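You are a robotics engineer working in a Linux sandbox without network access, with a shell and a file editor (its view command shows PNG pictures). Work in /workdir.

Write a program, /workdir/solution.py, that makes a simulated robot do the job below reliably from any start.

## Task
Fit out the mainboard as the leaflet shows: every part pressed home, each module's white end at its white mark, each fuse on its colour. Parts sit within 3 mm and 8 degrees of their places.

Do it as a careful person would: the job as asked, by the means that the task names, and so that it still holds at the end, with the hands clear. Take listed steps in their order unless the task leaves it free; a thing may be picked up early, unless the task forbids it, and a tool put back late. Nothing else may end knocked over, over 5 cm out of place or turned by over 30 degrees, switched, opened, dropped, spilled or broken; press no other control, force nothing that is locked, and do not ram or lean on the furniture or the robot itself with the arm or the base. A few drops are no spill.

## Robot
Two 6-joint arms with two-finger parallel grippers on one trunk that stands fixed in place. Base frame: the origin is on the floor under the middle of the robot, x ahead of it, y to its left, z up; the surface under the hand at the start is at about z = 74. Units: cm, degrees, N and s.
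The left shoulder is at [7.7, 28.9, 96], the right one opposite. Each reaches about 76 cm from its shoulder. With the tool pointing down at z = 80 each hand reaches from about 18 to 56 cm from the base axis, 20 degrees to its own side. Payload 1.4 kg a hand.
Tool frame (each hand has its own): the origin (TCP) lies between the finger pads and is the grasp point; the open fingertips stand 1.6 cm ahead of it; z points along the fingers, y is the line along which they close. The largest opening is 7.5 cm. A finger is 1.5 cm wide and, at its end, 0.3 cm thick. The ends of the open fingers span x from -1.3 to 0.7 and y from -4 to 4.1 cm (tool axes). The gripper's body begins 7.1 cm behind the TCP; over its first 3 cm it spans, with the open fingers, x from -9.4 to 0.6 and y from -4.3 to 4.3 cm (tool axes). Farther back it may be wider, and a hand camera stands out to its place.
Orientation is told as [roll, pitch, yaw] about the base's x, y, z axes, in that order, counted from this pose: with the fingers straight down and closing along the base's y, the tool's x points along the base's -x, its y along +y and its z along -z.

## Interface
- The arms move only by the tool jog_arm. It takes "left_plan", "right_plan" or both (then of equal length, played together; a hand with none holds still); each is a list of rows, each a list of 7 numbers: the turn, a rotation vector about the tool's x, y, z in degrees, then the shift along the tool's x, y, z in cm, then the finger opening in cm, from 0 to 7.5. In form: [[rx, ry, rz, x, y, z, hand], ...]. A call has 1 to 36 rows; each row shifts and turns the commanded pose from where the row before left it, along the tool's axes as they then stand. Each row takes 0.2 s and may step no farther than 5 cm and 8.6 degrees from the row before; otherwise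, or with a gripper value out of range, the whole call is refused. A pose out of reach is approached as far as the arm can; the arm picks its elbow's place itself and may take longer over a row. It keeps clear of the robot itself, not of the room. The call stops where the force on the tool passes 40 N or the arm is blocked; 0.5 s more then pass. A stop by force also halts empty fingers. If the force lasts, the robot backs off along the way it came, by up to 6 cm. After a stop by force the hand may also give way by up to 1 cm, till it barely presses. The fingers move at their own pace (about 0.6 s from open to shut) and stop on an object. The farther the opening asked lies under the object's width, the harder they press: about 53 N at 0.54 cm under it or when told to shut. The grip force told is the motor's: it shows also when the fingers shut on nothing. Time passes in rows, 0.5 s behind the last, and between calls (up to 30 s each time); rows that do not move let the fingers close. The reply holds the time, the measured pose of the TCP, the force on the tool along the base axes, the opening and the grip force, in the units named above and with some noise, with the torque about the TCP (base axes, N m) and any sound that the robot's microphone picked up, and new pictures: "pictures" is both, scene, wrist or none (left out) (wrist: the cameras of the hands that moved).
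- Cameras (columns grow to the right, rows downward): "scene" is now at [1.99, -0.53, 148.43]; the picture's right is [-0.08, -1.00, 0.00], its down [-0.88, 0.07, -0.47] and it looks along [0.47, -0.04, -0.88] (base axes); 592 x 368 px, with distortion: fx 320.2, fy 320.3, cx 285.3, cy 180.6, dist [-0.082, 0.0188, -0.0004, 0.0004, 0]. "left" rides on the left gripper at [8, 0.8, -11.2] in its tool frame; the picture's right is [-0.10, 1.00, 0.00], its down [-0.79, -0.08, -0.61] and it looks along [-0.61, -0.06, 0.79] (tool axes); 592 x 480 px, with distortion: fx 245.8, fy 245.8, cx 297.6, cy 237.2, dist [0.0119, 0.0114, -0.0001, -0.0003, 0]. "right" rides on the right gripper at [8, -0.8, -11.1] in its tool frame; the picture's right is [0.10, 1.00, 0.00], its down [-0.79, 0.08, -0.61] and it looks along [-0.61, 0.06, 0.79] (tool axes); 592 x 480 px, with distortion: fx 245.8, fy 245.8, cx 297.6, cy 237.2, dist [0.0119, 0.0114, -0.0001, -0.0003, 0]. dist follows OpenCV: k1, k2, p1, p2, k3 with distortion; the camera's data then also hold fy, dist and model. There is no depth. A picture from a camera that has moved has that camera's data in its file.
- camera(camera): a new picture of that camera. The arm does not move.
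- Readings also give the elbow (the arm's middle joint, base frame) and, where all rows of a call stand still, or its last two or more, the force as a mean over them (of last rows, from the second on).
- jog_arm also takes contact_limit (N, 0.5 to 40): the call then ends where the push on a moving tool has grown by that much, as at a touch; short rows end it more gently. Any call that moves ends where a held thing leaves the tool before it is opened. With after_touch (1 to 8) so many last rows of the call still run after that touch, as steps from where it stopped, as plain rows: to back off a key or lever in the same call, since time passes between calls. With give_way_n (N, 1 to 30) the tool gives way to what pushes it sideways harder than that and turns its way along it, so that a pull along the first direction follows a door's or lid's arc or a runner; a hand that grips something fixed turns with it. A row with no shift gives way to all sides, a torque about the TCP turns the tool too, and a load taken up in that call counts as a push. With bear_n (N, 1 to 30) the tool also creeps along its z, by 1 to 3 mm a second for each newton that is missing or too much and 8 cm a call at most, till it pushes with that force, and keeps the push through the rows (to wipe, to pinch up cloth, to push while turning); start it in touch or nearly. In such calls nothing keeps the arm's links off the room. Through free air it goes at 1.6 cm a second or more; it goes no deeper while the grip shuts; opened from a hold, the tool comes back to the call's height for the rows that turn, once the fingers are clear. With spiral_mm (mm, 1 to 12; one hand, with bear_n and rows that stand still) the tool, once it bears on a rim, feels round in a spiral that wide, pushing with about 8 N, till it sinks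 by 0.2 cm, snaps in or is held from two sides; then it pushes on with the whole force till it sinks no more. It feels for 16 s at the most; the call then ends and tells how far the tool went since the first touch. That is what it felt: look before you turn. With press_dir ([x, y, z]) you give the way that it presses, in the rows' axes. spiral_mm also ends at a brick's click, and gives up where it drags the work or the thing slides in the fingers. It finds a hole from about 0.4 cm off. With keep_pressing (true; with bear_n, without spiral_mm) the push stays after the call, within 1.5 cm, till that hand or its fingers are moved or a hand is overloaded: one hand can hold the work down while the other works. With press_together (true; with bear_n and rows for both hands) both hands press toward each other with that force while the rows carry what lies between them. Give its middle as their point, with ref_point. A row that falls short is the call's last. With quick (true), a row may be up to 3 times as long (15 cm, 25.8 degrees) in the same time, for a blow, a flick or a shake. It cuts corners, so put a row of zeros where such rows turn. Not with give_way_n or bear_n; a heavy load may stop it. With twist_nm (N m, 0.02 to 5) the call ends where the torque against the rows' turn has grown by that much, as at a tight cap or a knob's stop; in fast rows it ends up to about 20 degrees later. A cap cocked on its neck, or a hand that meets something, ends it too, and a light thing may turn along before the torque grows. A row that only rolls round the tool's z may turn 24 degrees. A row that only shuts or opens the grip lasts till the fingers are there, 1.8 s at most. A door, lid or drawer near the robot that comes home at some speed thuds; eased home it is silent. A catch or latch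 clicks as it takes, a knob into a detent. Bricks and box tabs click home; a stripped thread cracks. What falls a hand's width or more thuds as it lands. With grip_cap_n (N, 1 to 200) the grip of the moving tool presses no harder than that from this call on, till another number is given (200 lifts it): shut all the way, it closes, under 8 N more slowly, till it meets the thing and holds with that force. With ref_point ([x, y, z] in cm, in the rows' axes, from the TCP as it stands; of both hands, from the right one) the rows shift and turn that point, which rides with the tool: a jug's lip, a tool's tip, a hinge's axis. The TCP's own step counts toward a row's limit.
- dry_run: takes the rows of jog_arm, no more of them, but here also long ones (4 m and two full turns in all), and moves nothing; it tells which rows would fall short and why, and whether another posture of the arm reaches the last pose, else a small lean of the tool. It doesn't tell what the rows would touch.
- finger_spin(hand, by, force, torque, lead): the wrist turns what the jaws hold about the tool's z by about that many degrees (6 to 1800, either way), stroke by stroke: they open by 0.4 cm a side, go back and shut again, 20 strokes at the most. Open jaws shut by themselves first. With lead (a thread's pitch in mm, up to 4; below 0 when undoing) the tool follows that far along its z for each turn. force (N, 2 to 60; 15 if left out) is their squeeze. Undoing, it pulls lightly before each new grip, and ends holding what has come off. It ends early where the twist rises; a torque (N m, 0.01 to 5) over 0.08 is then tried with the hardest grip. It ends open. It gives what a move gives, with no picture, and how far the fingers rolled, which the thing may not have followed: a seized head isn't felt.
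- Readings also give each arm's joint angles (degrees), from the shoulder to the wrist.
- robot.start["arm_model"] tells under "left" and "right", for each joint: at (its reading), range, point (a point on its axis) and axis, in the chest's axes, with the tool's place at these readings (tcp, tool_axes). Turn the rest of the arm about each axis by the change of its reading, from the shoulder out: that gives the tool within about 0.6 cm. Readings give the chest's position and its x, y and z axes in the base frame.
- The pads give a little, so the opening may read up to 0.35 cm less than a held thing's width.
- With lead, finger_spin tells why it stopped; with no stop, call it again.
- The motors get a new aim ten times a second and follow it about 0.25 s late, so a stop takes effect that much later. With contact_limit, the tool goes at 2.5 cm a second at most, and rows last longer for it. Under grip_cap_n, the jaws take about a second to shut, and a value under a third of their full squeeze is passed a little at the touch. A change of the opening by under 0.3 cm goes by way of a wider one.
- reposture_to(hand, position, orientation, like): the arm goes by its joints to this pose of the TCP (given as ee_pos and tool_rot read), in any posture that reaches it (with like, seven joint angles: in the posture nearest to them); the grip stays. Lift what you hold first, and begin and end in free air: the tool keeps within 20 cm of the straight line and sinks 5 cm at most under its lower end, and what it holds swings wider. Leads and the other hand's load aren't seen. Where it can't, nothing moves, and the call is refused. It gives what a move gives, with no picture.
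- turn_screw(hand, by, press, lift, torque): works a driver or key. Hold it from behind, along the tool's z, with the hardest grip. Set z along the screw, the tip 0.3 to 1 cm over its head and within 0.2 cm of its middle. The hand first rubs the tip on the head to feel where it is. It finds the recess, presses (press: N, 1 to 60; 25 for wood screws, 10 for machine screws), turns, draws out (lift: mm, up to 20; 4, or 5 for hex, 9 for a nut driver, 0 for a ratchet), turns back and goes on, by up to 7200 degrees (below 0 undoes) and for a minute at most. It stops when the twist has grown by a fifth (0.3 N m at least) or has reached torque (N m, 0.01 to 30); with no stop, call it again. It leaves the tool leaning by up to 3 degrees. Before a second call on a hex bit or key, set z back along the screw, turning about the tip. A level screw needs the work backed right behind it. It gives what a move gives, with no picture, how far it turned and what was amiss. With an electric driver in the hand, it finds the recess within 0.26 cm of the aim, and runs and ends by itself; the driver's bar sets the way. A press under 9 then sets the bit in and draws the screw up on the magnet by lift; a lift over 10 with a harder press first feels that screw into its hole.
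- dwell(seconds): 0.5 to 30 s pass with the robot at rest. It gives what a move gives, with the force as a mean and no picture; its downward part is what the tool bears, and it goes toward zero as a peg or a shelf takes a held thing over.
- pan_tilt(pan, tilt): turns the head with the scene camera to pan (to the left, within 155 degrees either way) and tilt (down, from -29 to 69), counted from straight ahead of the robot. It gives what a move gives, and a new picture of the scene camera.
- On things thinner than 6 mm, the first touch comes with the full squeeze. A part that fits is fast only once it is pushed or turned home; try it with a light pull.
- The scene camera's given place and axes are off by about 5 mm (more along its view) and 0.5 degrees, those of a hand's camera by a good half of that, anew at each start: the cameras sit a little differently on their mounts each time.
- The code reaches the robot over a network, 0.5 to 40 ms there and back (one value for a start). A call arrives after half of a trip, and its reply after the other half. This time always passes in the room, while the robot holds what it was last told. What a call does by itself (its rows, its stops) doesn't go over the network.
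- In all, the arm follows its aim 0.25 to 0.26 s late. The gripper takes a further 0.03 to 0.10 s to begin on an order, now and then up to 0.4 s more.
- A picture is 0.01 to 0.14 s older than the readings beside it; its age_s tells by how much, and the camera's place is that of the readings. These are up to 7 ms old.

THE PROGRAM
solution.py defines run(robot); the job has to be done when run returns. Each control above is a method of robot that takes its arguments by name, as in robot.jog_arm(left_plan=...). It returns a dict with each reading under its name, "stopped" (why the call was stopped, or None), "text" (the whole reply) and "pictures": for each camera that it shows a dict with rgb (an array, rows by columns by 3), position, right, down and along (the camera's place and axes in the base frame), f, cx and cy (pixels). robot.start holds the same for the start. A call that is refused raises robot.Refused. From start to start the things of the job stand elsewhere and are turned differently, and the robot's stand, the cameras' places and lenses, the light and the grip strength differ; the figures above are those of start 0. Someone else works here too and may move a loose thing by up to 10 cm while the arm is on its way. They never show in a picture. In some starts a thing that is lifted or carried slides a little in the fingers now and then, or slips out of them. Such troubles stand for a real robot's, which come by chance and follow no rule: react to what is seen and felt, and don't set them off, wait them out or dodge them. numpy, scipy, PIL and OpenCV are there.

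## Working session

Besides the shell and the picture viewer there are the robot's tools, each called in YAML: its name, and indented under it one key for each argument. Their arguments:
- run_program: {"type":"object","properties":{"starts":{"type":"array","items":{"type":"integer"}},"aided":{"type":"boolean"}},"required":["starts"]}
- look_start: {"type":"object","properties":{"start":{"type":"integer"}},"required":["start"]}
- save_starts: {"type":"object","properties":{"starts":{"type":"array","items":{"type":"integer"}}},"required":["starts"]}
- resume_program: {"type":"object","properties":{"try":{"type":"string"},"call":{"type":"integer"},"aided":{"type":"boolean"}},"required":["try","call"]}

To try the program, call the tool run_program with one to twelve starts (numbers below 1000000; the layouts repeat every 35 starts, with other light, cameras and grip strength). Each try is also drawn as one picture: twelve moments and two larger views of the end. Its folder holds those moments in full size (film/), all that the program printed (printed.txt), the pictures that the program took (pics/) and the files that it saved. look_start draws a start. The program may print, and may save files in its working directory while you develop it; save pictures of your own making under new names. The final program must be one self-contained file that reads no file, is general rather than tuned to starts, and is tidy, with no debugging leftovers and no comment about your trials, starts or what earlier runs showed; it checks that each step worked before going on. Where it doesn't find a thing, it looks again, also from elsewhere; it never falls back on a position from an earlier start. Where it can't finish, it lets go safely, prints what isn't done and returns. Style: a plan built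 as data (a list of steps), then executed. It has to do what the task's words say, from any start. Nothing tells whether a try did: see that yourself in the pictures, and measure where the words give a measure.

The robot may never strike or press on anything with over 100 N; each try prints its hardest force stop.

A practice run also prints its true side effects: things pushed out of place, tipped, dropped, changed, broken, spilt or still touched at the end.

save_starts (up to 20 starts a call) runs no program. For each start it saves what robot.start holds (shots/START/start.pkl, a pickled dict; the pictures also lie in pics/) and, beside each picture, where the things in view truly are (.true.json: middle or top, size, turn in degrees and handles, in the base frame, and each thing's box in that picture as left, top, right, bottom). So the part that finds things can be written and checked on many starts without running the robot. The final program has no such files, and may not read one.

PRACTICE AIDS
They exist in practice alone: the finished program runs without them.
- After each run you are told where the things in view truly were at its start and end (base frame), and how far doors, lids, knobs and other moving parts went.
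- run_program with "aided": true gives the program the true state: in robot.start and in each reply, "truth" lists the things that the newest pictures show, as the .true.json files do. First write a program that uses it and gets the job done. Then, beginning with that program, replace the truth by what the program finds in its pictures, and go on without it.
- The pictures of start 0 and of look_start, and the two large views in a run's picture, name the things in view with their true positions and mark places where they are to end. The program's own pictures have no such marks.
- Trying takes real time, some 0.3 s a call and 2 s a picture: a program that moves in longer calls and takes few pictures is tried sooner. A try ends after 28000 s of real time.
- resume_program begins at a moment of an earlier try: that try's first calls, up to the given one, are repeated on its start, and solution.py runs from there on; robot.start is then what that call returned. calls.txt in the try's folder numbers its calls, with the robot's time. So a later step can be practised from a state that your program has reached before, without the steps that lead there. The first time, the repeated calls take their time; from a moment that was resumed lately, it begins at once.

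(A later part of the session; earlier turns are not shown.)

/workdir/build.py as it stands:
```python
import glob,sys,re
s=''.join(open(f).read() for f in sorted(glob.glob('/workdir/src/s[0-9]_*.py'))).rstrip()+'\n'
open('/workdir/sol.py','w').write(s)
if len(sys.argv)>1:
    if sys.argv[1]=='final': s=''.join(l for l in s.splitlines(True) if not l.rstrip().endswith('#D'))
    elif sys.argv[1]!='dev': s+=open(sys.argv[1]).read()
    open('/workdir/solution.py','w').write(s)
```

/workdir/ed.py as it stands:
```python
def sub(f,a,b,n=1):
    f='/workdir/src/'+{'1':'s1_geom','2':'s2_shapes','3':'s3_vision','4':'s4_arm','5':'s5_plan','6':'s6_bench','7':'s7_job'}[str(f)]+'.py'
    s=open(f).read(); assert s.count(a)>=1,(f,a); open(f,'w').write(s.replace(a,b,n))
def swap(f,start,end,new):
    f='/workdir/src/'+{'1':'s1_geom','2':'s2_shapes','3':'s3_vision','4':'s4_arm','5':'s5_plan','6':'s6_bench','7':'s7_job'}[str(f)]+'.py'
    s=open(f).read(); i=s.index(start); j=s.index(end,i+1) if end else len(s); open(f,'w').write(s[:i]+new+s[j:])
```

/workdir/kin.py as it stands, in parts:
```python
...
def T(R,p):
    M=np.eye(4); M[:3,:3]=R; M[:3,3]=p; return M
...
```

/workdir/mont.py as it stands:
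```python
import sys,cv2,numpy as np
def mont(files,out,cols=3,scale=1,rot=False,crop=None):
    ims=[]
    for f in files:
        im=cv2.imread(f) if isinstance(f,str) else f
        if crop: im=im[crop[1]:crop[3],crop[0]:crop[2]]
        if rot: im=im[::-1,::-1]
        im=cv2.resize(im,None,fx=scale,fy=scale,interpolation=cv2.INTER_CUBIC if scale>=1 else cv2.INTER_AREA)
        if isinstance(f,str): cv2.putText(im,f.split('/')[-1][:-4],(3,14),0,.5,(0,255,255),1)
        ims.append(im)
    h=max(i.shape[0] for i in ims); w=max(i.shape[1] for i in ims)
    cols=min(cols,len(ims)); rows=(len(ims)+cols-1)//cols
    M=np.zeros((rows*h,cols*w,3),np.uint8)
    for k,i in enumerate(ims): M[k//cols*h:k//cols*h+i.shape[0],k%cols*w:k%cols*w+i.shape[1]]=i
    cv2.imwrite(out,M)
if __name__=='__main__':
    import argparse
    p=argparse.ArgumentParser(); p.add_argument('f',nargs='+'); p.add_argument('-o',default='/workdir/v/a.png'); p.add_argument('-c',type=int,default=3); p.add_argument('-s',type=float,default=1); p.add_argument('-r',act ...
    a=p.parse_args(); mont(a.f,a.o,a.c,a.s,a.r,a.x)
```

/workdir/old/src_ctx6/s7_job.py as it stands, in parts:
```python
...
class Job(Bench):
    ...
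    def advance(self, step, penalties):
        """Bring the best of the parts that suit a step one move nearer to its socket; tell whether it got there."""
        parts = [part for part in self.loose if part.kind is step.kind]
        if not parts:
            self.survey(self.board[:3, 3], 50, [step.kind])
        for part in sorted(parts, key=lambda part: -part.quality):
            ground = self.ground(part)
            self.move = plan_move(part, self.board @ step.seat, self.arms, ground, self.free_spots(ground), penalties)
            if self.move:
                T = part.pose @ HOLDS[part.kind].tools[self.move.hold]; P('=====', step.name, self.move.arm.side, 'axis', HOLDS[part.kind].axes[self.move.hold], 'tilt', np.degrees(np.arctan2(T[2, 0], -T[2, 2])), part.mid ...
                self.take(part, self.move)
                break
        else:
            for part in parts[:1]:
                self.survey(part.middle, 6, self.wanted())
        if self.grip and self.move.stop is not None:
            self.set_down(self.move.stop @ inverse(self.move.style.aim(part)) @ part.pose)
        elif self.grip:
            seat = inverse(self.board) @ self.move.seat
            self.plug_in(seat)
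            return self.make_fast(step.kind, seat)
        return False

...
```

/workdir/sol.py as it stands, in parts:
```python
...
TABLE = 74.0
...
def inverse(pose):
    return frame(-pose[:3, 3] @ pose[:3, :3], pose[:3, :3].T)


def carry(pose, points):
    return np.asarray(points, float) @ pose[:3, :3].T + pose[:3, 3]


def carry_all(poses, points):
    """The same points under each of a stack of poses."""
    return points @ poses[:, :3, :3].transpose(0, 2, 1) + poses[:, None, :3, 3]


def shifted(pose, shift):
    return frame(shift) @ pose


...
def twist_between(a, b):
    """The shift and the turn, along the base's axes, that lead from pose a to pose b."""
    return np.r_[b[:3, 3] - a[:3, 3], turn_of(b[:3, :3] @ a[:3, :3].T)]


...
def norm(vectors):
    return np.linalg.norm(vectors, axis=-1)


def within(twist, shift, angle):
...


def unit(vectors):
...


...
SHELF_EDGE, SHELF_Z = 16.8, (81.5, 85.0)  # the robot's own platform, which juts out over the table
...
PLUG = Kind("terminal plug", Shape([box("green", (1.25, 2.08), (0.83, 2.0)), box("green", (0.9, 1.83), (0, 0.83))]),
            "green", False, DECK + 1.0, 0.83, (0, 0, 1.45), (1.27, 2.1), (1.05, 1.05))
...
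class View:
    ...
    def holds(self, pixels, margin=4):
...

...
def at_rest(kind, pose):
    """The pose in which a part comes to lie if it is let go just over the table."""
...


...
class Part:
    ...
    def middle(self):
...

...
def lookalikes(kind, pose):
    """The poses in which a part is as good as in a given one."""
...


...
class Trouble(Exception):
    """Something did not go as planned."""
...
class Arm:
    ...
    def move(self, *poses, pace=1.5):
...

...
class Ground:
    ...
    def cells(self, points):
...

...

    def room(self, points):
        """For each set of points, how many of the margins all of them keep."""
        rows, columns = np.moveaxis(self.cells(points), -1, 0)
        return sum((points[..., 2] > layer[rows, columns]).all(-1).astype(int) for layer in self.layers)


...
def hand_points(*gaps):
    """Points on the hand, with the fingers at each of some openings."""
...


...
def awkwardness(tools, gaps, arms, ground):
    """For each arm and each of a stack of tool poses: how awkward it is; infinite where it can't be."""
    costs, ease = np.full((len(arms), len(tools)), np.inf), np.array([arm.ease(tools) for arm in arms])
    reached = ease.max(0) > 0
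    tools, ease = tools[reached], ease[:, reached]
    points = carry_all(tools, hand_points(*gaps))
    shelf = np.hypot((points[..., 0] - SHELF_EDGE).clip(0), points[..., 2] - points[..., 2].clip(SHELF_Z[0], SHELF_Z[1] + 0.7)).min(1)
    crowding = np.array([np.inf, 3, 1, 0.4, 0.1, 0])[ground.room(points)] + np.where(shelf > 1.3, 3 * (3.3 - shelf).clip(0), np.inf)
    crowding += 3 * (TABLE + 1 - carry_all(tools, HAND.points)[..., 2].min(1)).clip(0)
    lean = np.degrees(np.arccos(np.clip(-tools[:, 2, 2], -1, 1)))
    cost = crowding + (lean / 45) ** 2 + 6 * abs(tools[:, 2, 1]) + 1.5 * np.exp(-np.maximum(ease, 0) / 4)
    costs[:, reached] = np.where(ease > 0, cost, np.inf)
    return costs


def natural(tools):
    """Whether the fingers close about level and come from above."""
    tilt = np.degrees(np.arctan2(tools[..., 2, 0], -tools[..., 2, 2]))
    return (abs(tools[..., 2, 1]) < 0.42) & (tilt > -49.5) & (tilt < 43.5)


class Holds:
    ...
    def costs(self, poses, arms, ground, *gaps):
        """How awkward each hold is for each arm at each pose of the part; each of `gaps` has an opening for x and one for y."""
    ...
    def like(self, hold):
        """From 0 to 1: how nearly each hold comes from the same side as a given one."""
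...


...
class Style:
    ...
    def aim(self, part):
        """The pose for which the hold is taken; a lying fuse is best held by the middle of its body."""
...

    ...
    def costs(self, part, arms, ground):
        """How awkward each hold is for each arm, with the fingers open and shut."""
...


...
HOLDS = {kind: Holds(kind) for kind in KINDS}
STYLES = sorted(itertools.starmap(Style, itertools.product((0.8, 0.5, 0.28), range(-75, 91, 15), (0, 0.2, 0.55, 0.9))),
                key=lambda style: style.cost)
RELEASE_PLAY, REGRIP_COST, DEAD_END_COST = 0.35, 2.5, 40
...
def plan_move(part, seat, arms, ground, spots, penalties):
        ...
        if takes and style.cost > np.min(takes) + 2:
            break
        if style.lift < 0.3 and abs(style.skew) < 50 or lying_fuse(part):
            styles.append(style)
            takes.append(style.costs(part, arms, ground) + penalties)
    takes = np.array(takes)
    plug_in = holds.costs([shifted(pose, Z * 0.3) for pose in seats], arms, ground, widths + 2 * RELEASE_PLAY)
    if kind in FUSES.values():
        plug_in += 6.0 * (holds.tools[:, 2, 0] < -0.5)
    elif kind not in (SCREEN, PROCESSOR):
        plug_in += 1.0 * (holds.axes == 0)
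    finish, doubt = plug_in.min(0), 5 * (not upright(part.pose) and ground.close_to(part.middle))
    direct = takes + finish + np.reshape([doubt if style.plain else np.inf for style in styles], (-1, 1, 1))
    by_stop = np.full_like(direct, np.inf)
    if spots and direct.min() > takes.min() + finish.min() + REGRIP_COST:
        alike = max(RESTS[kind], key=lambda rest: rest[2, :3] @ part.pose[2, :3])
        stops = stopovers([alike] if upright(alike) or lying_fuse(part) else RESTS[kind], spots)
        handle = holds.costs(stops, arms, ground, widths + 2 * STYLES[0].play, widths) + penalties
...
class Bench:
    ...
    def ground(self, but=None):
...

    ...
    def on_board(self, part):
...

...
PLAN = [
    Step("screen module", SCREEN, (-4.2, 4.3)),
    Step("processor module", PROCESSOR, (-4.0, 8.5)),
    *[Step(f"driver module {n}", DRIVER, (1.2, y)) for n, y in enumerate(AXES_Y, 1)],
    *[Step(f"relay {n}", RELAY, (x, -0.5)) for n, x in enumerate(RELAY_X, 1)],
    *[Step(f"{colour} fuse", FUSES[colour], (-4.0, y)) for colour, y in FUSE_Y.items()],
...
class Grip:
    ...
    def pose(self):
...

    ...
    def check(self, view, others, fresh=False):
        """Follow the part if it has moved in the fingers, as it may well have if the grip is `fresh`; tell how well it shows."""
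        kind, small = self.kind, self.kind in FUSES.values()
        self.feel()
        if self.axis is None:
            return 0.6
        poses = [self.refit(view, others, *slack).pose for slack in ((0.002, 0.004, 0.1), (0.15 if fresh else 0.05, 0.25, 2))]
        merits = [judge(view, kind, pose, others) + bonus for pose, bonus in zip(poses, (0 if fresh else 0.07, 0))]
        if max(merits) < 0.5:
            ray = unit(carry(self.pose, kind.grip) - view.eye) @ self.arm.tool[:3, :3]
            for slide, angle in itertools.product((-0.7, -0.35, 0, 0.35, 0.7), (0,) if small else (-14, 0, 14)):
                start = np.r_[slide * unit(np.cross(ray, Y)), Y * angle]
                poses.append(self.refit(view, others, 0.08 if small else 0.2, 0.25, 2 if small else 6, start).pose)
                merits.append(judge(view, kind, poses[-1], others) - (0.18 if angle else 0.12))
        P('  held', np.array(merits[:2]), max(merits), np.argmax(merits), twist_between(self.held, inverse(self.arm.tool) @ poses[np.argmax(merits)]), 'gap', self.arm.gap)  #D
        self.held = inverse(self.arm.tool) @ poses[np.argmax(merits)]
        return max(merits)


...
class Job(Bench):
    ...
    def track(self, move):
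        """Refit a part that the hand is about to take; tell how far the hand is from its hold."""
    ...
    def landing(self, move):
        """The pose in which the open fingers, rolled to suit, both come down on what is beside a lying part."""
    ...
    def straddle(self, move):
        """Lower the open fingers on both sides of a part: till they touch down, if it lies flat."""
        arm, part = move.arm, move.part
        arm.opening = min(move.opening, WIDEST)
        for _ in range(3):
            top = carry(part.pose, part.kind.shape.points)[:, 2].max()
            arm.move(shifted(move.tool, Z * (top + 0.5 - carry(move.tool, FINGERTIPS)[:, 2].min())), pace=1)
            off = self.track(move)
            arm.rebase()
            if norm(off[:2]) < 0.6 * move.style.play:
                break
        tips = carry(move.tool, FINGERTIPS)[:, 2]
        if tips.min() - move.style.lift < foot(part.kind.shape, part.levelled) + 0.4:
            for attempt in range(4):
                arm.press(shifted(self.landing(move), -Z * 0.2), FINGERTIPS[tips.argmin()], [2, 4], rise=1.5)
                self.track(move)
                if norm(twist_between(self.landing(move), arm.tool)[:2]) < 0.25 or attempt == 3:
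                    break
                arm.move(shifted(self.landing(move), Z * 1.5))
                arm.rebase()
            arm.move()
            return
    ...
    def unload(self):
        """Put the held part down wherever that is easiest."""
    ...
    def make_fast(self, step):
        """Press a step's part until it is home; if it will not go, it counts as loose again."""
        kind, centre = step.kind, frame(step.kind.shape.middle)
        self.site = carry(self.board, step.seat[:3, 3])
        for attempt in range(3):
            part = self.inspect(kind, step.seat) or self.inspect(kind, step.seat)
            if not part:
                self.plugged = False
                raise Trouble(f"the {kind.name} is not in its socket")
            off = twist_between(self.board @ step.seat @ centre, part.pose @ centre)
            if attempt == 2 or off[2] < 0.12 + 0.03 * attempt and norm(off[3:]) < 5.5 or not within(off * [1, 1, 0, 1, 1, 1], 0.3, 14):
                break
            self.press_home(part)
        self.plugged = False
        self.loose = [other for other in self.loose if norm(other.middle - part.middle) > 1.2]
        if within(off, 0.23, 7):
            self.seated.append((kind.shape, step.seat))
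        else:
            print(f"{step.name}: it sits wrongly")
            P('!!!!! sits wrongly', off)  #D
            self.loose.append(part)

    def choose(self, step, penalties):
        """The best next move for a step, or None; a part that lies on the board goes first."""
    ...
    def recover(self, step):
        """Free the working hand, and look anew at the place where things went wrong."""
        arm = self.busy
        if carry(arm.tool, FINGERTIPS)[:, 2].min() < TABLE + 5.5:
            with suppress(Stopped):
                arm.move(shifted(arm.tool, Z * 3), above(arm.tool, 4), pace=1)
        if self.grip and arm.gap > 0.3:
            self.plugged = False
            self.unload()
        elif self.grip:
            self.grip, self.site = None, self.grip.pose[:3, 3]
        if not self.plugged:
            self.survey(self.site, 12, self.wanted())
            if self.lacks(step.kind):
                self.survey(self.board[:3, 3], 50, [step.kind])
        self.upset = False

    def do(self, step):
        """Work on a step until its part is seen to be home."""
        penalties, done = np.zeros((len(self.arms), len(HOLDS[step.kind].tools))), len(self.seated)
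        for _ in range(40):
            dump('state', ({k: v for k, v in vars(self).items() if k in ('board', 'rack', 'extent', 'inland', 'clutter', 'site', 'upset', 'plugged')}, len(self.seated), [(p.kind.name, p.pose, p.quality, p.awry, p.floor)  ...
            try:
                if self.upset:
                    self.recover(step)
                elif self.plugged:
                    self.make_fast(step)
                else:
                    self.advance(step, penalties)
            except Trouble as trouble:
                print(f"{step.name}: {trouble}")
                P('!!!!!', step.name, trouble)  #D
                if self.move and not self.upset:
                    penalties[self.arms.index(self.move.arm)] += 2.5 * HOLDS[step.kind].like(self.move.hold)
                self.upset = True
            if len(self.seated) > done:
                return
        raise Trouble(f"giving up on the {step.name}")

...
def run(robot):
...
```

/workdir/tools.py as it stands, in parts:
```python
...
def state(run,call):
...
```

View /workdir/v/a.png

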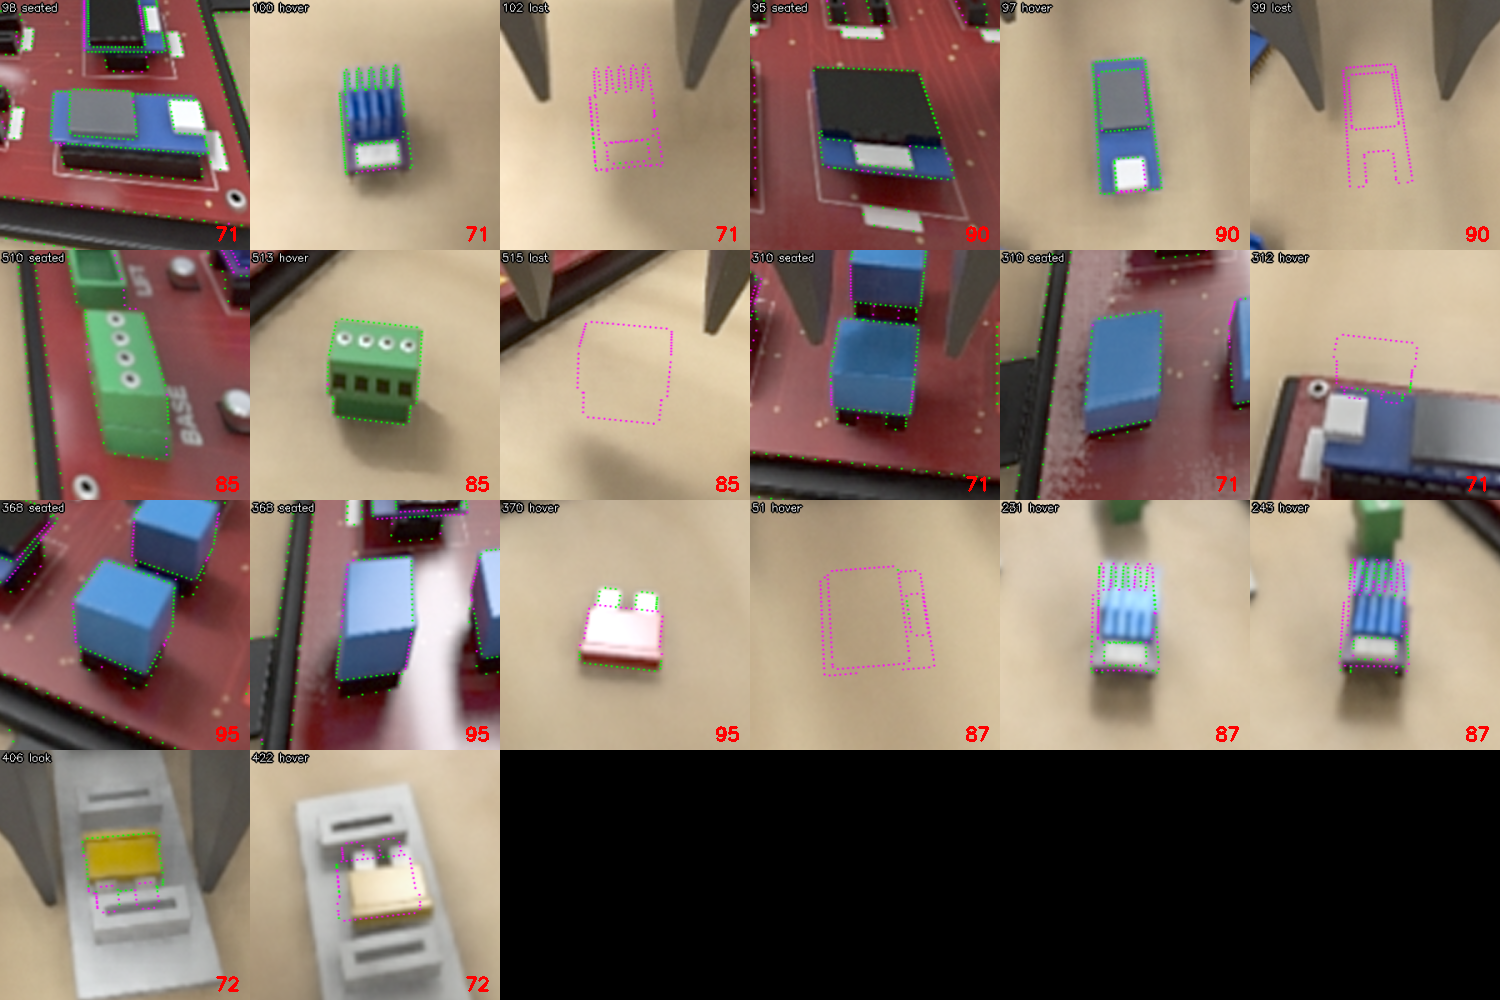

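```bash
cd /workdir && python3 - <<'E'
from ed import *
swap(5,"    points = carry_all(tools, hand_points(*gaps))\n","    costs[:, reached]",'''    points, far = carry_all(tools, hand_points(*gaps)), norm(hand_points(*gaps)) > 4.5
    shelf = np.hypot((points[..., 0] - SHELF_EDGE).clip(0), points[..., 2] - points[..., 2].clip(SHELF_Z[0], SHELF_Z[1] + 0.7)).min(1)
    crowding = np.maximum(np.array([np.inf, 3, 1, 0.4, 0.1, 0])[ground.room(points[:, ~far])],
                          np.array([np.inf, 7, 2.5, 0.7, 0.1, 0])[ground.room(points[:, far])])
    for room, least, enough in ((shelf, 1.3, 3.3), (points[:, far, 2].min(1) - TABLE, 0.3, 1)):
        crowding += np.where(room > least, 3 * (enough - room).clip(0), np.inf)
    lean = np.degrees(np.arccos(np.clip(-tools[:, 2, 2], -1, 1)))
    cost = crowding + (lean / 45) ** 2 + 8 * (lean > 52) + 6 * abs(tools[:, 2, 1]) + 1.5 * np.exp(-np.maximum(ease, 0) / 4)
''')
sub(5,"(tilt > -49.5)","(tilt > -55.5)")
sub(5,'''    def room(self, points):''','''    def hides(self, spot, eyes):
        """For each of some eyes, whether something stands between it and the thing at a spot."""
        points = spot + np.arange(1.3, 12, 0.2)[:, None] * unit(eyes - spot)[..., None, :]
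        return (points[..., 2] < self.tops[tuple(np.moveaxis(self.cells(points), -1, 0))]).any(-1)

    def room(self, points):''')
sub(5,'''        plug_in += 6.0 * (holds.tools[:, 2, 0] < -0.5)
''','''        eyes = np.array([[(pose @ holds.tools @ arm.mount)[:, :3, 3] for arm in arms] for pose in seats])
        plug_in += 6.0 * (holds.tools[:, 2, 0] < -0.5) + 6.0 * ground.hides(carry(seat, kind.shape.middle), eyes)
''')
sub(7,'''        P('  held', np.array(merits[:2])''','''        best = np.argmax(merits) if max(merits) > 0.48 else 0
        P('  held', np.array(merits[:2])''')
sub(7,"        self.held = inverse(self.arm.tool) @ poses[np.argmax(merits)]\n","        self.held = inverse(self.arm.tool) @ poses[best]\n")
sub(7,"max(merits), np.argmax(merits), twist_between(self.held, inverse(self.arm.tool) @ poses[np.argmax(merits)])","max(merits), best, twist_between(self.held, inverse(self.arm.tool) @ poses[best])")
sub(7,'''                self.track(move)
                if norm(twist_between(self.landing(move), arm.tool)[:2]) < 0.25 or attempt == 3:
                    break
''','''                self.track(move)
                off = twist_between(self.landing(move), arm.tool)
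                if off[2] > 0.8:
                    raise Trouble(f"the fingers do not get down beside the {part.kind.name}")
                if norm(off[:2]) < 0.25 or attempt == 3:
                    break
''')
sub(7,"or not within(off * [1, 1, 0, 1, 1, 1], 0.3, 14):","or not within(off * [1, 1, 0, 1, 1, 1], 0.45, 22):")
sub(7,"if within(off, 0.23, 7):","if within(off, 0.27, 14):")
sub(7,'''        if self.grip and arm.gap > 0.3:
            self.plugged = False
            self.unload()
        elif self.grip:
            self.grip, self.site = None, self.grip.pose[:3, 3]
        if not self.plugged:
''','''        holding = self.grip and arm.gap > 0.3
        if holding:
            self.unload()
        elif self.grip:
            self.grip, self.site = None, self.grip.pose[:3, 3]
        if holding or not self.plugged:
''')
sub(7,'''                if self.move and not self.upset:
                    penalties[self.arms.index(self.move.arm)] += 2.5 * HOLDS[step.kind].like(self.move.hold)
                self.upset = True
''','''                if self.move:
                    penalties[self.arms.index(self.move.arm)] += 2.5 * HOLDS[step.kind].like(self.move.hold)
                    self.plugged |= self.on_board(self.move.part)
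                self.move, self.upset = None, True
''')
E
python3 build.py && grep -h 'held \[' runs/036_*/out.txt | python3 -c "
import sys,re,numpy as np
R=[]
for l in sys.stdin:
    m=re.search(r'held \[(.*?)\] (\S+) (\d+) \[(.*?)\]',l); a=list(map(float,m[1].split())); t=np.array(list(map(float,m[4].split())))
    R.append((a[0],float(m[2]),int(m[3]),np.linalg.norm(t[:3]),np.linalg.norm(t[3:])))
R=np.array(R); print(len(R), 'moved',(R[:,2]>0).sum())
for lo in np.arange(0,1,.1):
    k=(R[:,1]>=lo)&(R[:,1]<lo+.1); print('%.1f'%lo,k.sum(),(R[k,2]==1).sum(),(R[k,2]>1).sum(),np.sort(R[k&(R[:,2]>0),3])[-4:].round(2))
"; grep -h 'seated?' runs/036_*/out.txt runs/031_*/out.txt | python3 -c "
import sys,re,numpy as np
for l in sys.stdin:
    m=re.search(r'seated\? (.*?) \[(.*?)\] \[(.*?)\]',l); t=np.array(list(map(float,m[3].split())))
    if t[2]>.12 or np.linalg.norm(t[3:])>5.5 or np.linalg.norm(t[:3])>.2: print(l[:125].strip())
"
```

```text
1144 moved 271
0.0 0 0 0 []
0.1 1 1 0 [0.09]
0.2 25 10 3 [0.21 0.28 0.3  0.74]
0.3 92 17 2 [0.17 0.18 0.39 0.46]
0.4 71 14 3 [0.29 0.32 0.33 0.44]
0.5 101 22 1 [0.21 0.21 0.24 0.41]
0.6 194 42 1 [0.27 0.27 0.28 0.3 ]
0.7 339 84 3 [0.33 0.36 0.36 0.4 ]
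0.8 272 58 0 [0.22 0.31 0.33 0.34]
0.9 36 9 0 [0.17 0.21 0.29 0.33]
[313] seated? relay [0.76 0.75 0.75] [ 0.02  0.01  0.06 -2.39  4.38 -2.74] [0.96 0.98] None
[419] seated? blue fuse [0.64 0.65] [-0.08  0.08  0.23 -3.28 -0.26 -0.87] [1.   0.98] None
[608] seated? terminal plug [0.82 0.82 0.87] [  0.15   0.01  -0.11  -0.91 -10.35  -1.54] [0.98 0.96] None
[519] seated? terminal plug [0.8  0.8  0.81] [-0.01  0.02  0.21 -0.99  2.06 -0.26] [0.78 0.94] None
[575] seated? terminal plug [0.82 0.82 0.89] [  0.17   0.02  -0.09   0.21 -11.02  -0.52] [0.99 0.95] None
[71] seated? screen module [0.77 0.77 0.77] [-0.01  0.01  0.14  0.98 -1.97  0.1 ] [0.76 0.98] None
[371] seated? red fuse [0.68 0.68] [-0.08  0.12  0.25 -1.51  0.36 -0.01] [0.96 0.88] None
[467] seated? yellow fuse [0.64 0.6 ] [-0.01  0.07  0.26  0.53  0.2  -0.9 ] [1. 1.] None
[501] seated? terminal plug [0.92 0.92 0.93] [-0.06  0.01  0.21  1.53  1.38 -0.56] [1.   0.93] None
[547] seated? terminal plug [0.83 0.83 0.83] [-0.03  0.    0.14 -0.62  1.03  0.06] [0.6 1. ] None
[651] seated? terminal plug [0.89 0.89 0.91] [-0.07  0.    0.05  1.29  5.75 -0.25] [0.91 1.  ] None
[518] seated? blue fuse [0.69 0.7 ] [-0.1   0.03  0.13 -2.02 -0.35 -0.78] [1. 1.] None
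[620] seated? terminal plug [0.79 0.79 0.82] [ 0.16  0.03  0.13 -1.89 -9.39  0.07] [0.79 0.96] None
[677] seated? terminal plug [0.8  0.8  0.81] [  0.24   0.02   0.02  -0.34 -14.     0.3 ] [0.88 0.99] None
[629] seated? terminal plug [0.85 0.85 0.85] [-0.02  0.02  0.25 -0.43  3.49 -0.52] [1. 1.] None
[692] seated? terminal plug [0.84 0.84 0.87] [-0.07 -0.03  0.1   2.23  4.9   1.95] [0.98 1.  ] None
[781] seated? yellow fuse [0.61 0.59 0.62] [-0.04  0.05  0.06 -4.1   3.49 -2.72] [1. 1.] None
[790] seated? yellow fuse [0.55 0.52 0.49] [-0.03  0.07  0.1  -5.54  0.02 -0.87] [1. 1.] None
[799] seated? yellow fuse [0.55 0.52 0.56] [-0.06 -0.08 -0.09 -7.36  2.37 -1.12] [1. 1.] None
[189] seated? driver module [0.7  0.65 0.68] [-0.2   0.01  0.17  0.15 -2.98  1.61] [0.94 0.94] None
[359] seated? relay [0.87 0.87 0.86] [-0.05 -0.01  0.02 -2.79 -4.78 -4.17] [0.97 0.99] None
[439] seated? red fuse [0.7  0.68] [-0.06  0.03  0.18 -2.85 -0.49 -0.88] [1. 1.] None
[511] seated? yellow fuse [0.65 0.62] [-0.21  0.04  0.33  1.3   1.83  0.58] [1. 1.] None
[548] seated? terminal plug [0.86 0.86 0.88] [-0.07  0.02  0.14  2.97  3.43 -0.12] [0.99 0.99] None
[586] seated? terminal plug [0.77 0.78 0.73] [-0.19  0.    0.19  1.01  0.22 -0.17] [0.99 1.  ] None
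[117] seated? processor module [0.72 0.72 0.73] [-0.06 -0.01  0.29  1.29 -1.24  0.2 ] ('processor module', [43.9, -1.0, 76.6]
[531] seated? red fuse [0.62 0.62] [-0.07  0.11  0.16  0.86 -0.   -0.25] ('red fuse', [43.9, -13.9, 76.5], 90.0, 0)
[682] seated? blue fuse [0.6  0.57] [-0.06  0.06  0.16  3.14 -0.08  3.96] ('blue fuse', [44.0, -16.2, 76.6], 90.0, 2)
[760] seated? terminal plug [0.76 0.76 0.82] [ 0.16  0.02 -0.12  0.86 -1.75  2.89] ('terminal plug', [53.5, -1.5, 76.6], -89.
[883] seated? terminal plug [0.77 0.8  0.82] [-0.08 -0.05  0.47  0.2   3.37 -1.  ] ('terminal plug', [53.5, -17.5, 77.1], 90.
[134] seated? driver module [0.6  0.6  0.63] [-0.01  0.03 -0.08 -0.88  5.67  1.9 ] ('driver module', [44.2, 3.5, 76.7], -90.0
[213] seated? driver module [0.56 0.56 0.57] [ 0.02  0.01 -0.03  4.82  0.68  2.65] ('driver module', [49.2, 0.5, 76.7], -90.0
[369] seated? relay [0.13 0.13] [-0.07  0.14  0.38 -1.04  0.43 -0.55] ('blue relay', [45.7, 0.0, 76.7], 90.0, 2)
[372] seated? relay [0.13 0.13] [-0.07  0.16  0.42 -1.07  1.28 -0.81] ('blue relay', [45.7, 0.0, 76.7], 90.0, 2)
[435] seated? relay [0.14 0.14] [-0.06  0.15  0.42 -3.    1.33 -1.14] ('blue relay', [45.7, 0.0, 76.7], 90.0, 2)
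[438] seated? relay [0.14 0.14] [-0.07  0.18  0.47 -2.88  2.12 -1.52] ('blue relay', [45.7, 0.0, 76.7], 90.0, 2)
[500] seated? relay [0.12 0.13] [-0.14 -0.05  0.33  0.35  0.14  0.46] ('blue relay', [45.7, 0.0, 76.7], 90.0, 2)
[503] seated? relay [0.12 0.12] [-0.02  0.05  0.15  0.5   1.09  0.39] ('blue relay', [45.7, 0.0, 76.7], 90.0, 2)
[533] seated? relay [0.09 0.11] [-0.09  0.03  0.21  1.71 -0.48  0.11] ('blue relay', [45.7, 0.0, 76.7], 90.0, 2)
[123] seated? processor module [0.84 0.84 0.86] [-0.07 -0.    0.31 -0.44 -5.23 -0.15] ('processor module', [43.9, 14.0, 76.6]
[454] seated? relay [0.74 0.71 0.75] [-0.08 -0.01  0.13  1.62 -5.44  0.54] ('blue relay', [45.7, 5.0, 76.8], 89.0, 3)
[400] seated? relay [0.56 0.52 0.83] [ 0.09 -0.49 -0.09  2.02 -1.52  1.33] ('blue relay', [35.8, 4.5, 76.7], 90.0, 0)
[112] seated? processor module [0.78 0.77 0.76] [-0.06  0.02  0.15 -0.41  0.48 -0.16] ('processor module', [48.9, 9.0, 76.4],
[301] seated? relay [0.76 0.76 0.77] [-0.08  0.    0.14 -0.66 -6.12  0.15] ('blue relay', [50.6, 0.0, 76.8], -90.0, 3)
[340] seated? relay [0.88 0.94 0.94] [-0.17 -0.01  0.14  1.16  5.41  0.23] ('blue relay', [47.4, 0.0, 76.8], -90.0, 3)
[471] seated? red fuse [0.71 0.65] [-0.11  0.01  0.15 -0.79 -0.08 -1.21] ('red fuse', [49.0, -3.9, 76.6], 89.0, 0)
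[503] seated? blue fuse [0.51 0.23] [-0.11  0.15  0.27 -3.81  0.02  0.75] ('blue fuse', [49.0, -6.2, 76.6], 90.0, 1)
[579] seated? terminal plug [0.8  0.77 0.79] [-0.01  0.    0.15  0.47 -2.92 -1.11] ('driver module', [54.2, 8.5, 76.7], -90.0
[612] seated? terminal plug [0.8  0.81 0.8 ] [-0.01  0.02  0.14  0.08 -3.08  0.38] ('terminal plug', [58.5, 4.5, 76.8], 90.0,
```

```bash
cd /workdir && cat > c5.py <<'E'
from tools import *
import sys,glob
from multiprocessing import Pool
def one(run):
    f=sorted(glob.glob(f'runs/{run}/snap/*state.pkl'))[0]
    job,n,pen=state(run,int(f.split('/')[-1][:4])); o=f'{run[4:]} {len(job.loose)} '; t0=time.time()
    for st in PLAN:
        k=st.kind; o+=k.name[0]+':'; m=None
        for i in range(5):
            m=job.choose(st,np.zeros((2,240)))
            if not m: o+='FAIL'+str([p.middle[:2].round() for p in job.loose if p.kind is k]); break
            o+=m.arm.side[0].upper()+'xy'[m.axis]+('' if m.style is STYLES[0] else str(tuple(vars(m.style).values())).replace(' ','')); T=(m.seat if m.stop is None else m.stop)@HOLDS[k].tools[m.hold]
            tl=lambda T:round(np.degrees(np.arctan2(T[2,0],-T[2,2])))
            if tl(m.tool)<-50: o+='^'
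            if i==0 and m.cost>14: o+='$%d'%m.cost
            if m.stop is None: o+='%d'%tl(T); job.loose.remove(m.part); break
            m.part.pose=at_rest(k,m.stop@inverse(m.style.aim(m.part))@m.part.pose); m.part.floor=74
        o+=' '; job.seated.append((k.shape,st.seat))
    return o+'%.0fs'%(time.time()-t0)
for o in Pool(2).imap(one,sys.argv[1:]): print(o,flush=True)
E
time python3 c5.py 036_start95 036_start92 036_start71 036_start90 033_start29 034_start62 034_start45 034_start53 034_start48 034_start39
```

```text
start95 17 s:Ly(0.8,15,0)Lx-30 p:LxLy-24 d:Ly-30 d:Ly-36 d:Ly-42 d:LyRy-30 d:LyRy-24 r:Ry-24 r:Ry-24 r:RxRx42 b:Rx42 y:Rx42 t:Ly-42 t:Ry-48 t:RxRy-42 t:Rx(0.5,0,0)Ry-36 t:Lx(0.8,-30,0.2)^$27Ry-36 50s
start92 17 s:Lx-12 p:Lx0 d:Ly0 d:Ly0 d:Ly12 d:LyLy-6 d:LyLy-6 r:Ry-6 r:Ry0 r:Lx(0.5,15,0.9)$23LxLx-48 b:Lx(0.5,0,0)$20Lx-48 y:Lx(0.8,90,0)$25LxLx-48 t:Ly-12 t:Ry-24 t:Ry-18 t:Rx-12 t:Rx36 37s
start71 17 s:Lx-12 p:Ly-6 d:Ly-6 d:Ly-6 d:LyLy-12 d:LyLy-18 d:Ly-24 r:Ry-6 r:Ry-6 r:LxRx42 b:RxRx42 y:Lx(0.8,-75,0.9)$16LxRx42 t:Ly-12 t:Ry-30 t:Ly-30 t:Ry-12 t:Ry-30 17s
start90 17 s:LyLx0 p:Ly-6 d:Ly-30 d:LyLy-12 d:LyLy-12 d:LyLy-18 d:LyRy-12 r:Ry-18 r:Ry-12 r:LxLx-48 b:RxRx-48 y:LxRx-48 t:Ly-12 t:Ly-30 t:Lx-24 t:Ry-24 t:Ry-36 45s
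start29 17 s:Lx(0.8,15,0)Ly-24 p:LxLy-24 d:Ly-30 d:Ly-36 d:LyRy-42 d:LyRy-36 d:LxRy-30 r:Ry-30 r:Ly-30 r:Rx42 b:Rx42 y:Rx(0.8,0,0.9)Rx42 t:Ly-42 t:Ly-48 t:Ry-48 t:RxRy-42 t:FAIL[array([74.,  1.])] 37s
start62 17 s:Lx-12 p:Lx-12 d:Ly-12 d:Ry-6 d:Ry-12 d:Ry-18 d:Ry12 r:Ry0 r:Ry-24 r:RxRx42 b:Rx(0.8,90,0)LxRx42 y:LxRx42 t:Ry-18 t:Ry-12 t:Ry-6 t:Ry0 t:Ry-24 13s
start45 17 s:Lx-12 p:LxLy-6 d:Ly-12 d:Ry-6 d:Ry-30 d:Ry-30 d:Ry-30 r:Ry0 r:Ry-18 r:RxRx42 b:Rx42 y:Rx(0.8,90,0.9)$14Rx42 t:Ry-18 t:Ry-18 t:Ry-18 t:Ry-12 t:Rx0 9s
start53 17 s:Ly-6 p:Ly-6 d:Ly-6 d:Ly-6 d:Ly-6 d:LyLy-12 d:LyLy-12 r:Ry-12 r:Ry-6 r:Rx(0.8,-15,0)$17Lx-48 b:Rx(0.5,0,0)$18Rx-48 y:Rx$15Rx-48 t:Ly-12 t:Ly-24 t:Ry-24 t:Ly-30 t:Lx-36 28s
start48 17 s:Lx-36 p:Lx-12 d:Ly-18 d:Ly-18 d:Ly-24 d:Ly-24 d:LyRy-30 r:Ly-18 r:Ry-24 r:LxLx-48 b:RxRx42 y:Lx(0.8,15,0.9)$14Rx42 t:Ly-24 t:Ly-24 t:Ly-30 t:Ly-36 t:RxRy-36 24s
start39 17 s:LxRx-18 p:Lx-30 d:Ly-24 d:Ly-30 d:Ly-36 d:Ly-42 d:LyRy-18 r:Ry-18 r:Ry-12 r:LxRx42 b:RxRx42 y:LxRx42 t:Ly-30 t:Ry-36 t:Ry-30 t:Ry-36 t:Ry-42 18s
real	2m31.044s
user	3m58.310s
sys	0m39.611s
```

```bash
cd /workdir && grep -h '=====.*fuse' runs/036_start{95,71}/out.txt | cut -c1-140; cat > c6.py <<'E'
from tools import *
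import glob,sys
run=sys.argv[1]
f=sorted(glob.glob(f'runs/{run}/snap/*state.pkl'))[0]
job,n,pen=state(run,int(f.split('/')[-1][:4]))
job.seated=[(s.kind.shape,s.seat) for s in PLAN[:9]]; job.loose=[p for p in job.loose if p.kind is PLUG]
for st in PLAN[9:12]:
    kind=st.kind; holds=HOLDS[kind]; seat=job.board@st.seat; seats=lookalikes(kind,seat); ground=job.ground()
    c=holds.costs([shifted(pose, Z * 0.3) for pose in seats], job.arms, ground, np.array(kind.widths) + 2 * RELEASE_PLAY)
    eyes = np.array([[(pose @ holds.tools @ arm.mount)[:, :3, 3] for arm in job.arms] for pose in seats]); h=ground.hides(carry(seat, kind.shape.middle), eyes)
    o=st.name
    for i in np.argwhere(np.isfinite(c)):
        T=seats[i[0]]@holds.tools[i[2]]; t=round(np.degrees(np.arctan2(T[2,0],-T[2,2])))
        if i[0]==0 and holds.axes[i[2]]==0 and (t<-44 or t>40): o+=f' | {"LR"[i[1]]} {t} dir {T[1,2]:.1f} {c[tuple(i)]:.1f} {"H"*int(h[tuple(i)])}'
    print(o); job.seated.append((kind.shape,st.seat))
E
python3 c6.py 036_start95; python3 c6.py 036_start71; python3 c6.py 034_start62
```

```text
[368] ===== red fuse right axis 0 tilt -8.79 [ 53.01 -19.56  74.26] 0.89 (0.8, 0, 0) cost 5.63 stop [ 40.37 -25.48]
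[380] ===== red fuse right axis 0 tilt -32.79 [ 52.99 -19.67  74.27] 0.93 (0.8, 0, 0) cost 7.99 stop [ 40.37 -25.48]
[396] ===== red fuse right axis 0 tilt -44.79 [ 39.7  -24.65  74.24] 1.00 (0.8, 0, 0) cost 3.17 stop None
[452] ===== blue fuse right axis 0 tilt -44.79 [ 39.4  -13.38  74.23] 0.94 (0.8, 0, 0) cost 3.05 stop None
[488] ===== yellow fuse right axis 0 tilt -44.79 [44.5   3.05 74.23] 0.78 (0.8, 0, 0) cost 3.98 stop None
[310] ===== red fuse right axis 0 tilt -19.23 [38.22 12.24 75.95] 0.63 (0.8, 0, 0) cost 2.67 stop None
[323] ===== red fuse left axis 0 tilt 9.21 [29.65  2.2  74.27] 0.92 (0.8, 0, 0) cost 6.54 stop [39.87 19.98]
[339] ===== red fuse right axis 0 tilt -44.79 [39.15 19.25 74.24] 1.00 (0.8, 0, 0) cost 3.84 stop None
[365] ===== blue fuse right axis 0 tilt -2.79 [ 29.29 -11.75  74.24] 0.97 (0.8, 0, 0) cost 5.71 stop [25.75 -1.29]
[381] ===== blue fuse right axis 0 tilt -44.79 [25.7  -2.25 74.24] 1.00 (0.8, 0, 0) cost 3.19 stop None
[421] ===== yellow fuse left axis 0 tilt 15.21 [22.03  3.53 74.24] 0.73 (0.8, -75, 0.9) cost 16.58 stop [39.87 19.98]
[441] ===== yellow fuse left axis 0 tilt -3.21 [38.78 19.12 74.24] 1.00 (0.8, 0, 0) cost 5.48 stop [30.58 16.15]
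[457] ===== yellow fuse right axis 0 tilt -44.79 [30.24 15.08 74.24] 1.00 (0.8, 0, 0) cost 2.96 stop None
red fuse | L -54 dir -0.8 10.6  | L -48 dir -0.7 2.6  | R -54 dir 0.8 10.5  | R -48 dir 0.7 2.2  | R 42 dir 0.7 2.0 
blue fuse | L -48 dir -0.7 3.0 H | R -54 dir 0.8 10.5  | R -48 dir 0.7 2.2  | R 42 dir 0.7 2.0 
yellow fuse | L -54 dir -0.8 17.2 H | R -54 dir 0.8 10.5  | R -48 dir 0.7 2.2  | R 42 dir 0.7 2.0 
red fuse | L -54 dir -0.8 10.4  | L -48 dir -0.7 2.1  | R -54 dir 0.8 10.4  | R -48 dir 0.7 2.1  | R 42 dir 0.7 2.8 
blue fuse | L -48 dir -0.7 2.1 H | R -54 dir 0.8 10.4  | R -48 dir 0.7 2.1  | R 42 dir 0.7 2.2 
yellow fuse | L -54 dir -0.8 16.4 H | L -48 dir -0.7 2.1 H | R -54 dir 0.8 10.4  | R -48 dir 0.7 2.1  | R 42 dir 0.7 2.0 
red fuse | L -54 dir -0.8 10.4  | L -48 dir -0.7 2.2  | R -54 dir 0.8 10.4  | R -48 dir 0.7 2.1  | R 42 dir 0.7 1.9 
blue fuse | L -48 dir -0.7 2.2 H | R -54 dir 0.8 10.4  | R -48 dir 0.7 2.1  | R 42 dir 0.7 1.9 
yellow fuse | L -54 dir -0.8 16.5 H | L -48 dir -0.7 2.2 H | R -54 dir 0.8 10.4  | R -48 dir 0.7 2.1  | R 42 dir 0.7 1.9 
```

look_start:
  start: 29

```text
time: 0.0
left_ee_pos: [33.8, 19.99, 96.2]
left_tool_rot: [0.7, 1.0, 0.1]
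left_ft_force: [0.4, 0.4, 0.1]
left_moment: [0.04, 0.01, -0.02]
left_finger_gap: 7.49
left_finger_force: 0.0
left_joint angles: [17.5, 15.5, 0.0, 91.2, 74.5, 90.4, 17.5]
left_elbow: [14.49, 27.38, 121.57]
right_ee_pos: [31.21, -11.99, 96.21]
right_tool_rot: [-0.1, -0.3, 0.3]
right_ft_force: [0.1, -0.2, 0.8]
right_moment: [-0.03, 0.0, -0.02]
right_finger_gap: 7.5
right_finger_force: 0.0
right_joint angles: [31.5, 16.2, 0.0, 90.0, 73.6, 90.3, 31.2]
right_elbow: [14.1, -25.01, 121.47]
chest position: [0.0, -0.0, 96.01]
chest axes: [[1.0, 0.0004, 0.0], [-0.0004, 1.0, 0.0], [0.0, 0.0, 1.0]]
head pan, tilt: [-0.6, 57.8]
pictures: runs/037_start29/pics/000_scene.png, runs/037_start29/pics/000_right.png, runs/037_start29/pics/000_left.png
```

```bash
cd /workdir && ls && wc -l src/*.py && ls runs | tail -20
```

```text
BP.pkl
PK.pkl
__pycache__
a1.py
a2.py
a3.py
a4.py
a5.py
a6.py
a7.py
b1.py
b2.py
b3.out
b3.py
b4.py
b5.py
ba2.pkl
ba2.py
ba3.pkl
ba3.py
boardm.py
build.py
c1.py
c2.py
c3.py
c4.py
c5.py
c6.py
cal2.py
cams0.pkl
dbg.py
dev.py
e.py
e1.py
e2.py
e3.py
ed.py
eng.py
fuses.py
kin.py
mont.py
old
old_sol.py
p1.py
pics
pm.py
rackf.py
refit.py
runs
ser.py
shots
sn.py
sol.py
solution.py
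src
st.py
start0
t1.pkl
t1.py
t2.py
t3.py
t4.py
t5.out
t5.py
t6.py
t7.py
t8.py
tools.py
tr.py
v
vis0.py
x0.py
x1.py
y1.py
y2.py
y3.py
y4.py
y5.py
z1.py
z2.py
z3.py
z4.py
z5.py
z6.py
z7.py
z8.py
z9.py
    94 src/s1_geom.py
   181 src/s2_shapes.py
   440 src/s3_vision.py
   292 src/s4_arm.py
   235 src/s5_plan.py
   303 src/s6_bench.py
   516 src/s7_job.py
  2061 total
034_start42
034_start45
034_start48
034_start53
034_start54
034_start57
034_start58
034_start62
034_start63
034_start66
035_start1
036_start100
036_start71
036_start72
036_start85
036_start87
036_start90
036_start92
036_start95
037_start29
```

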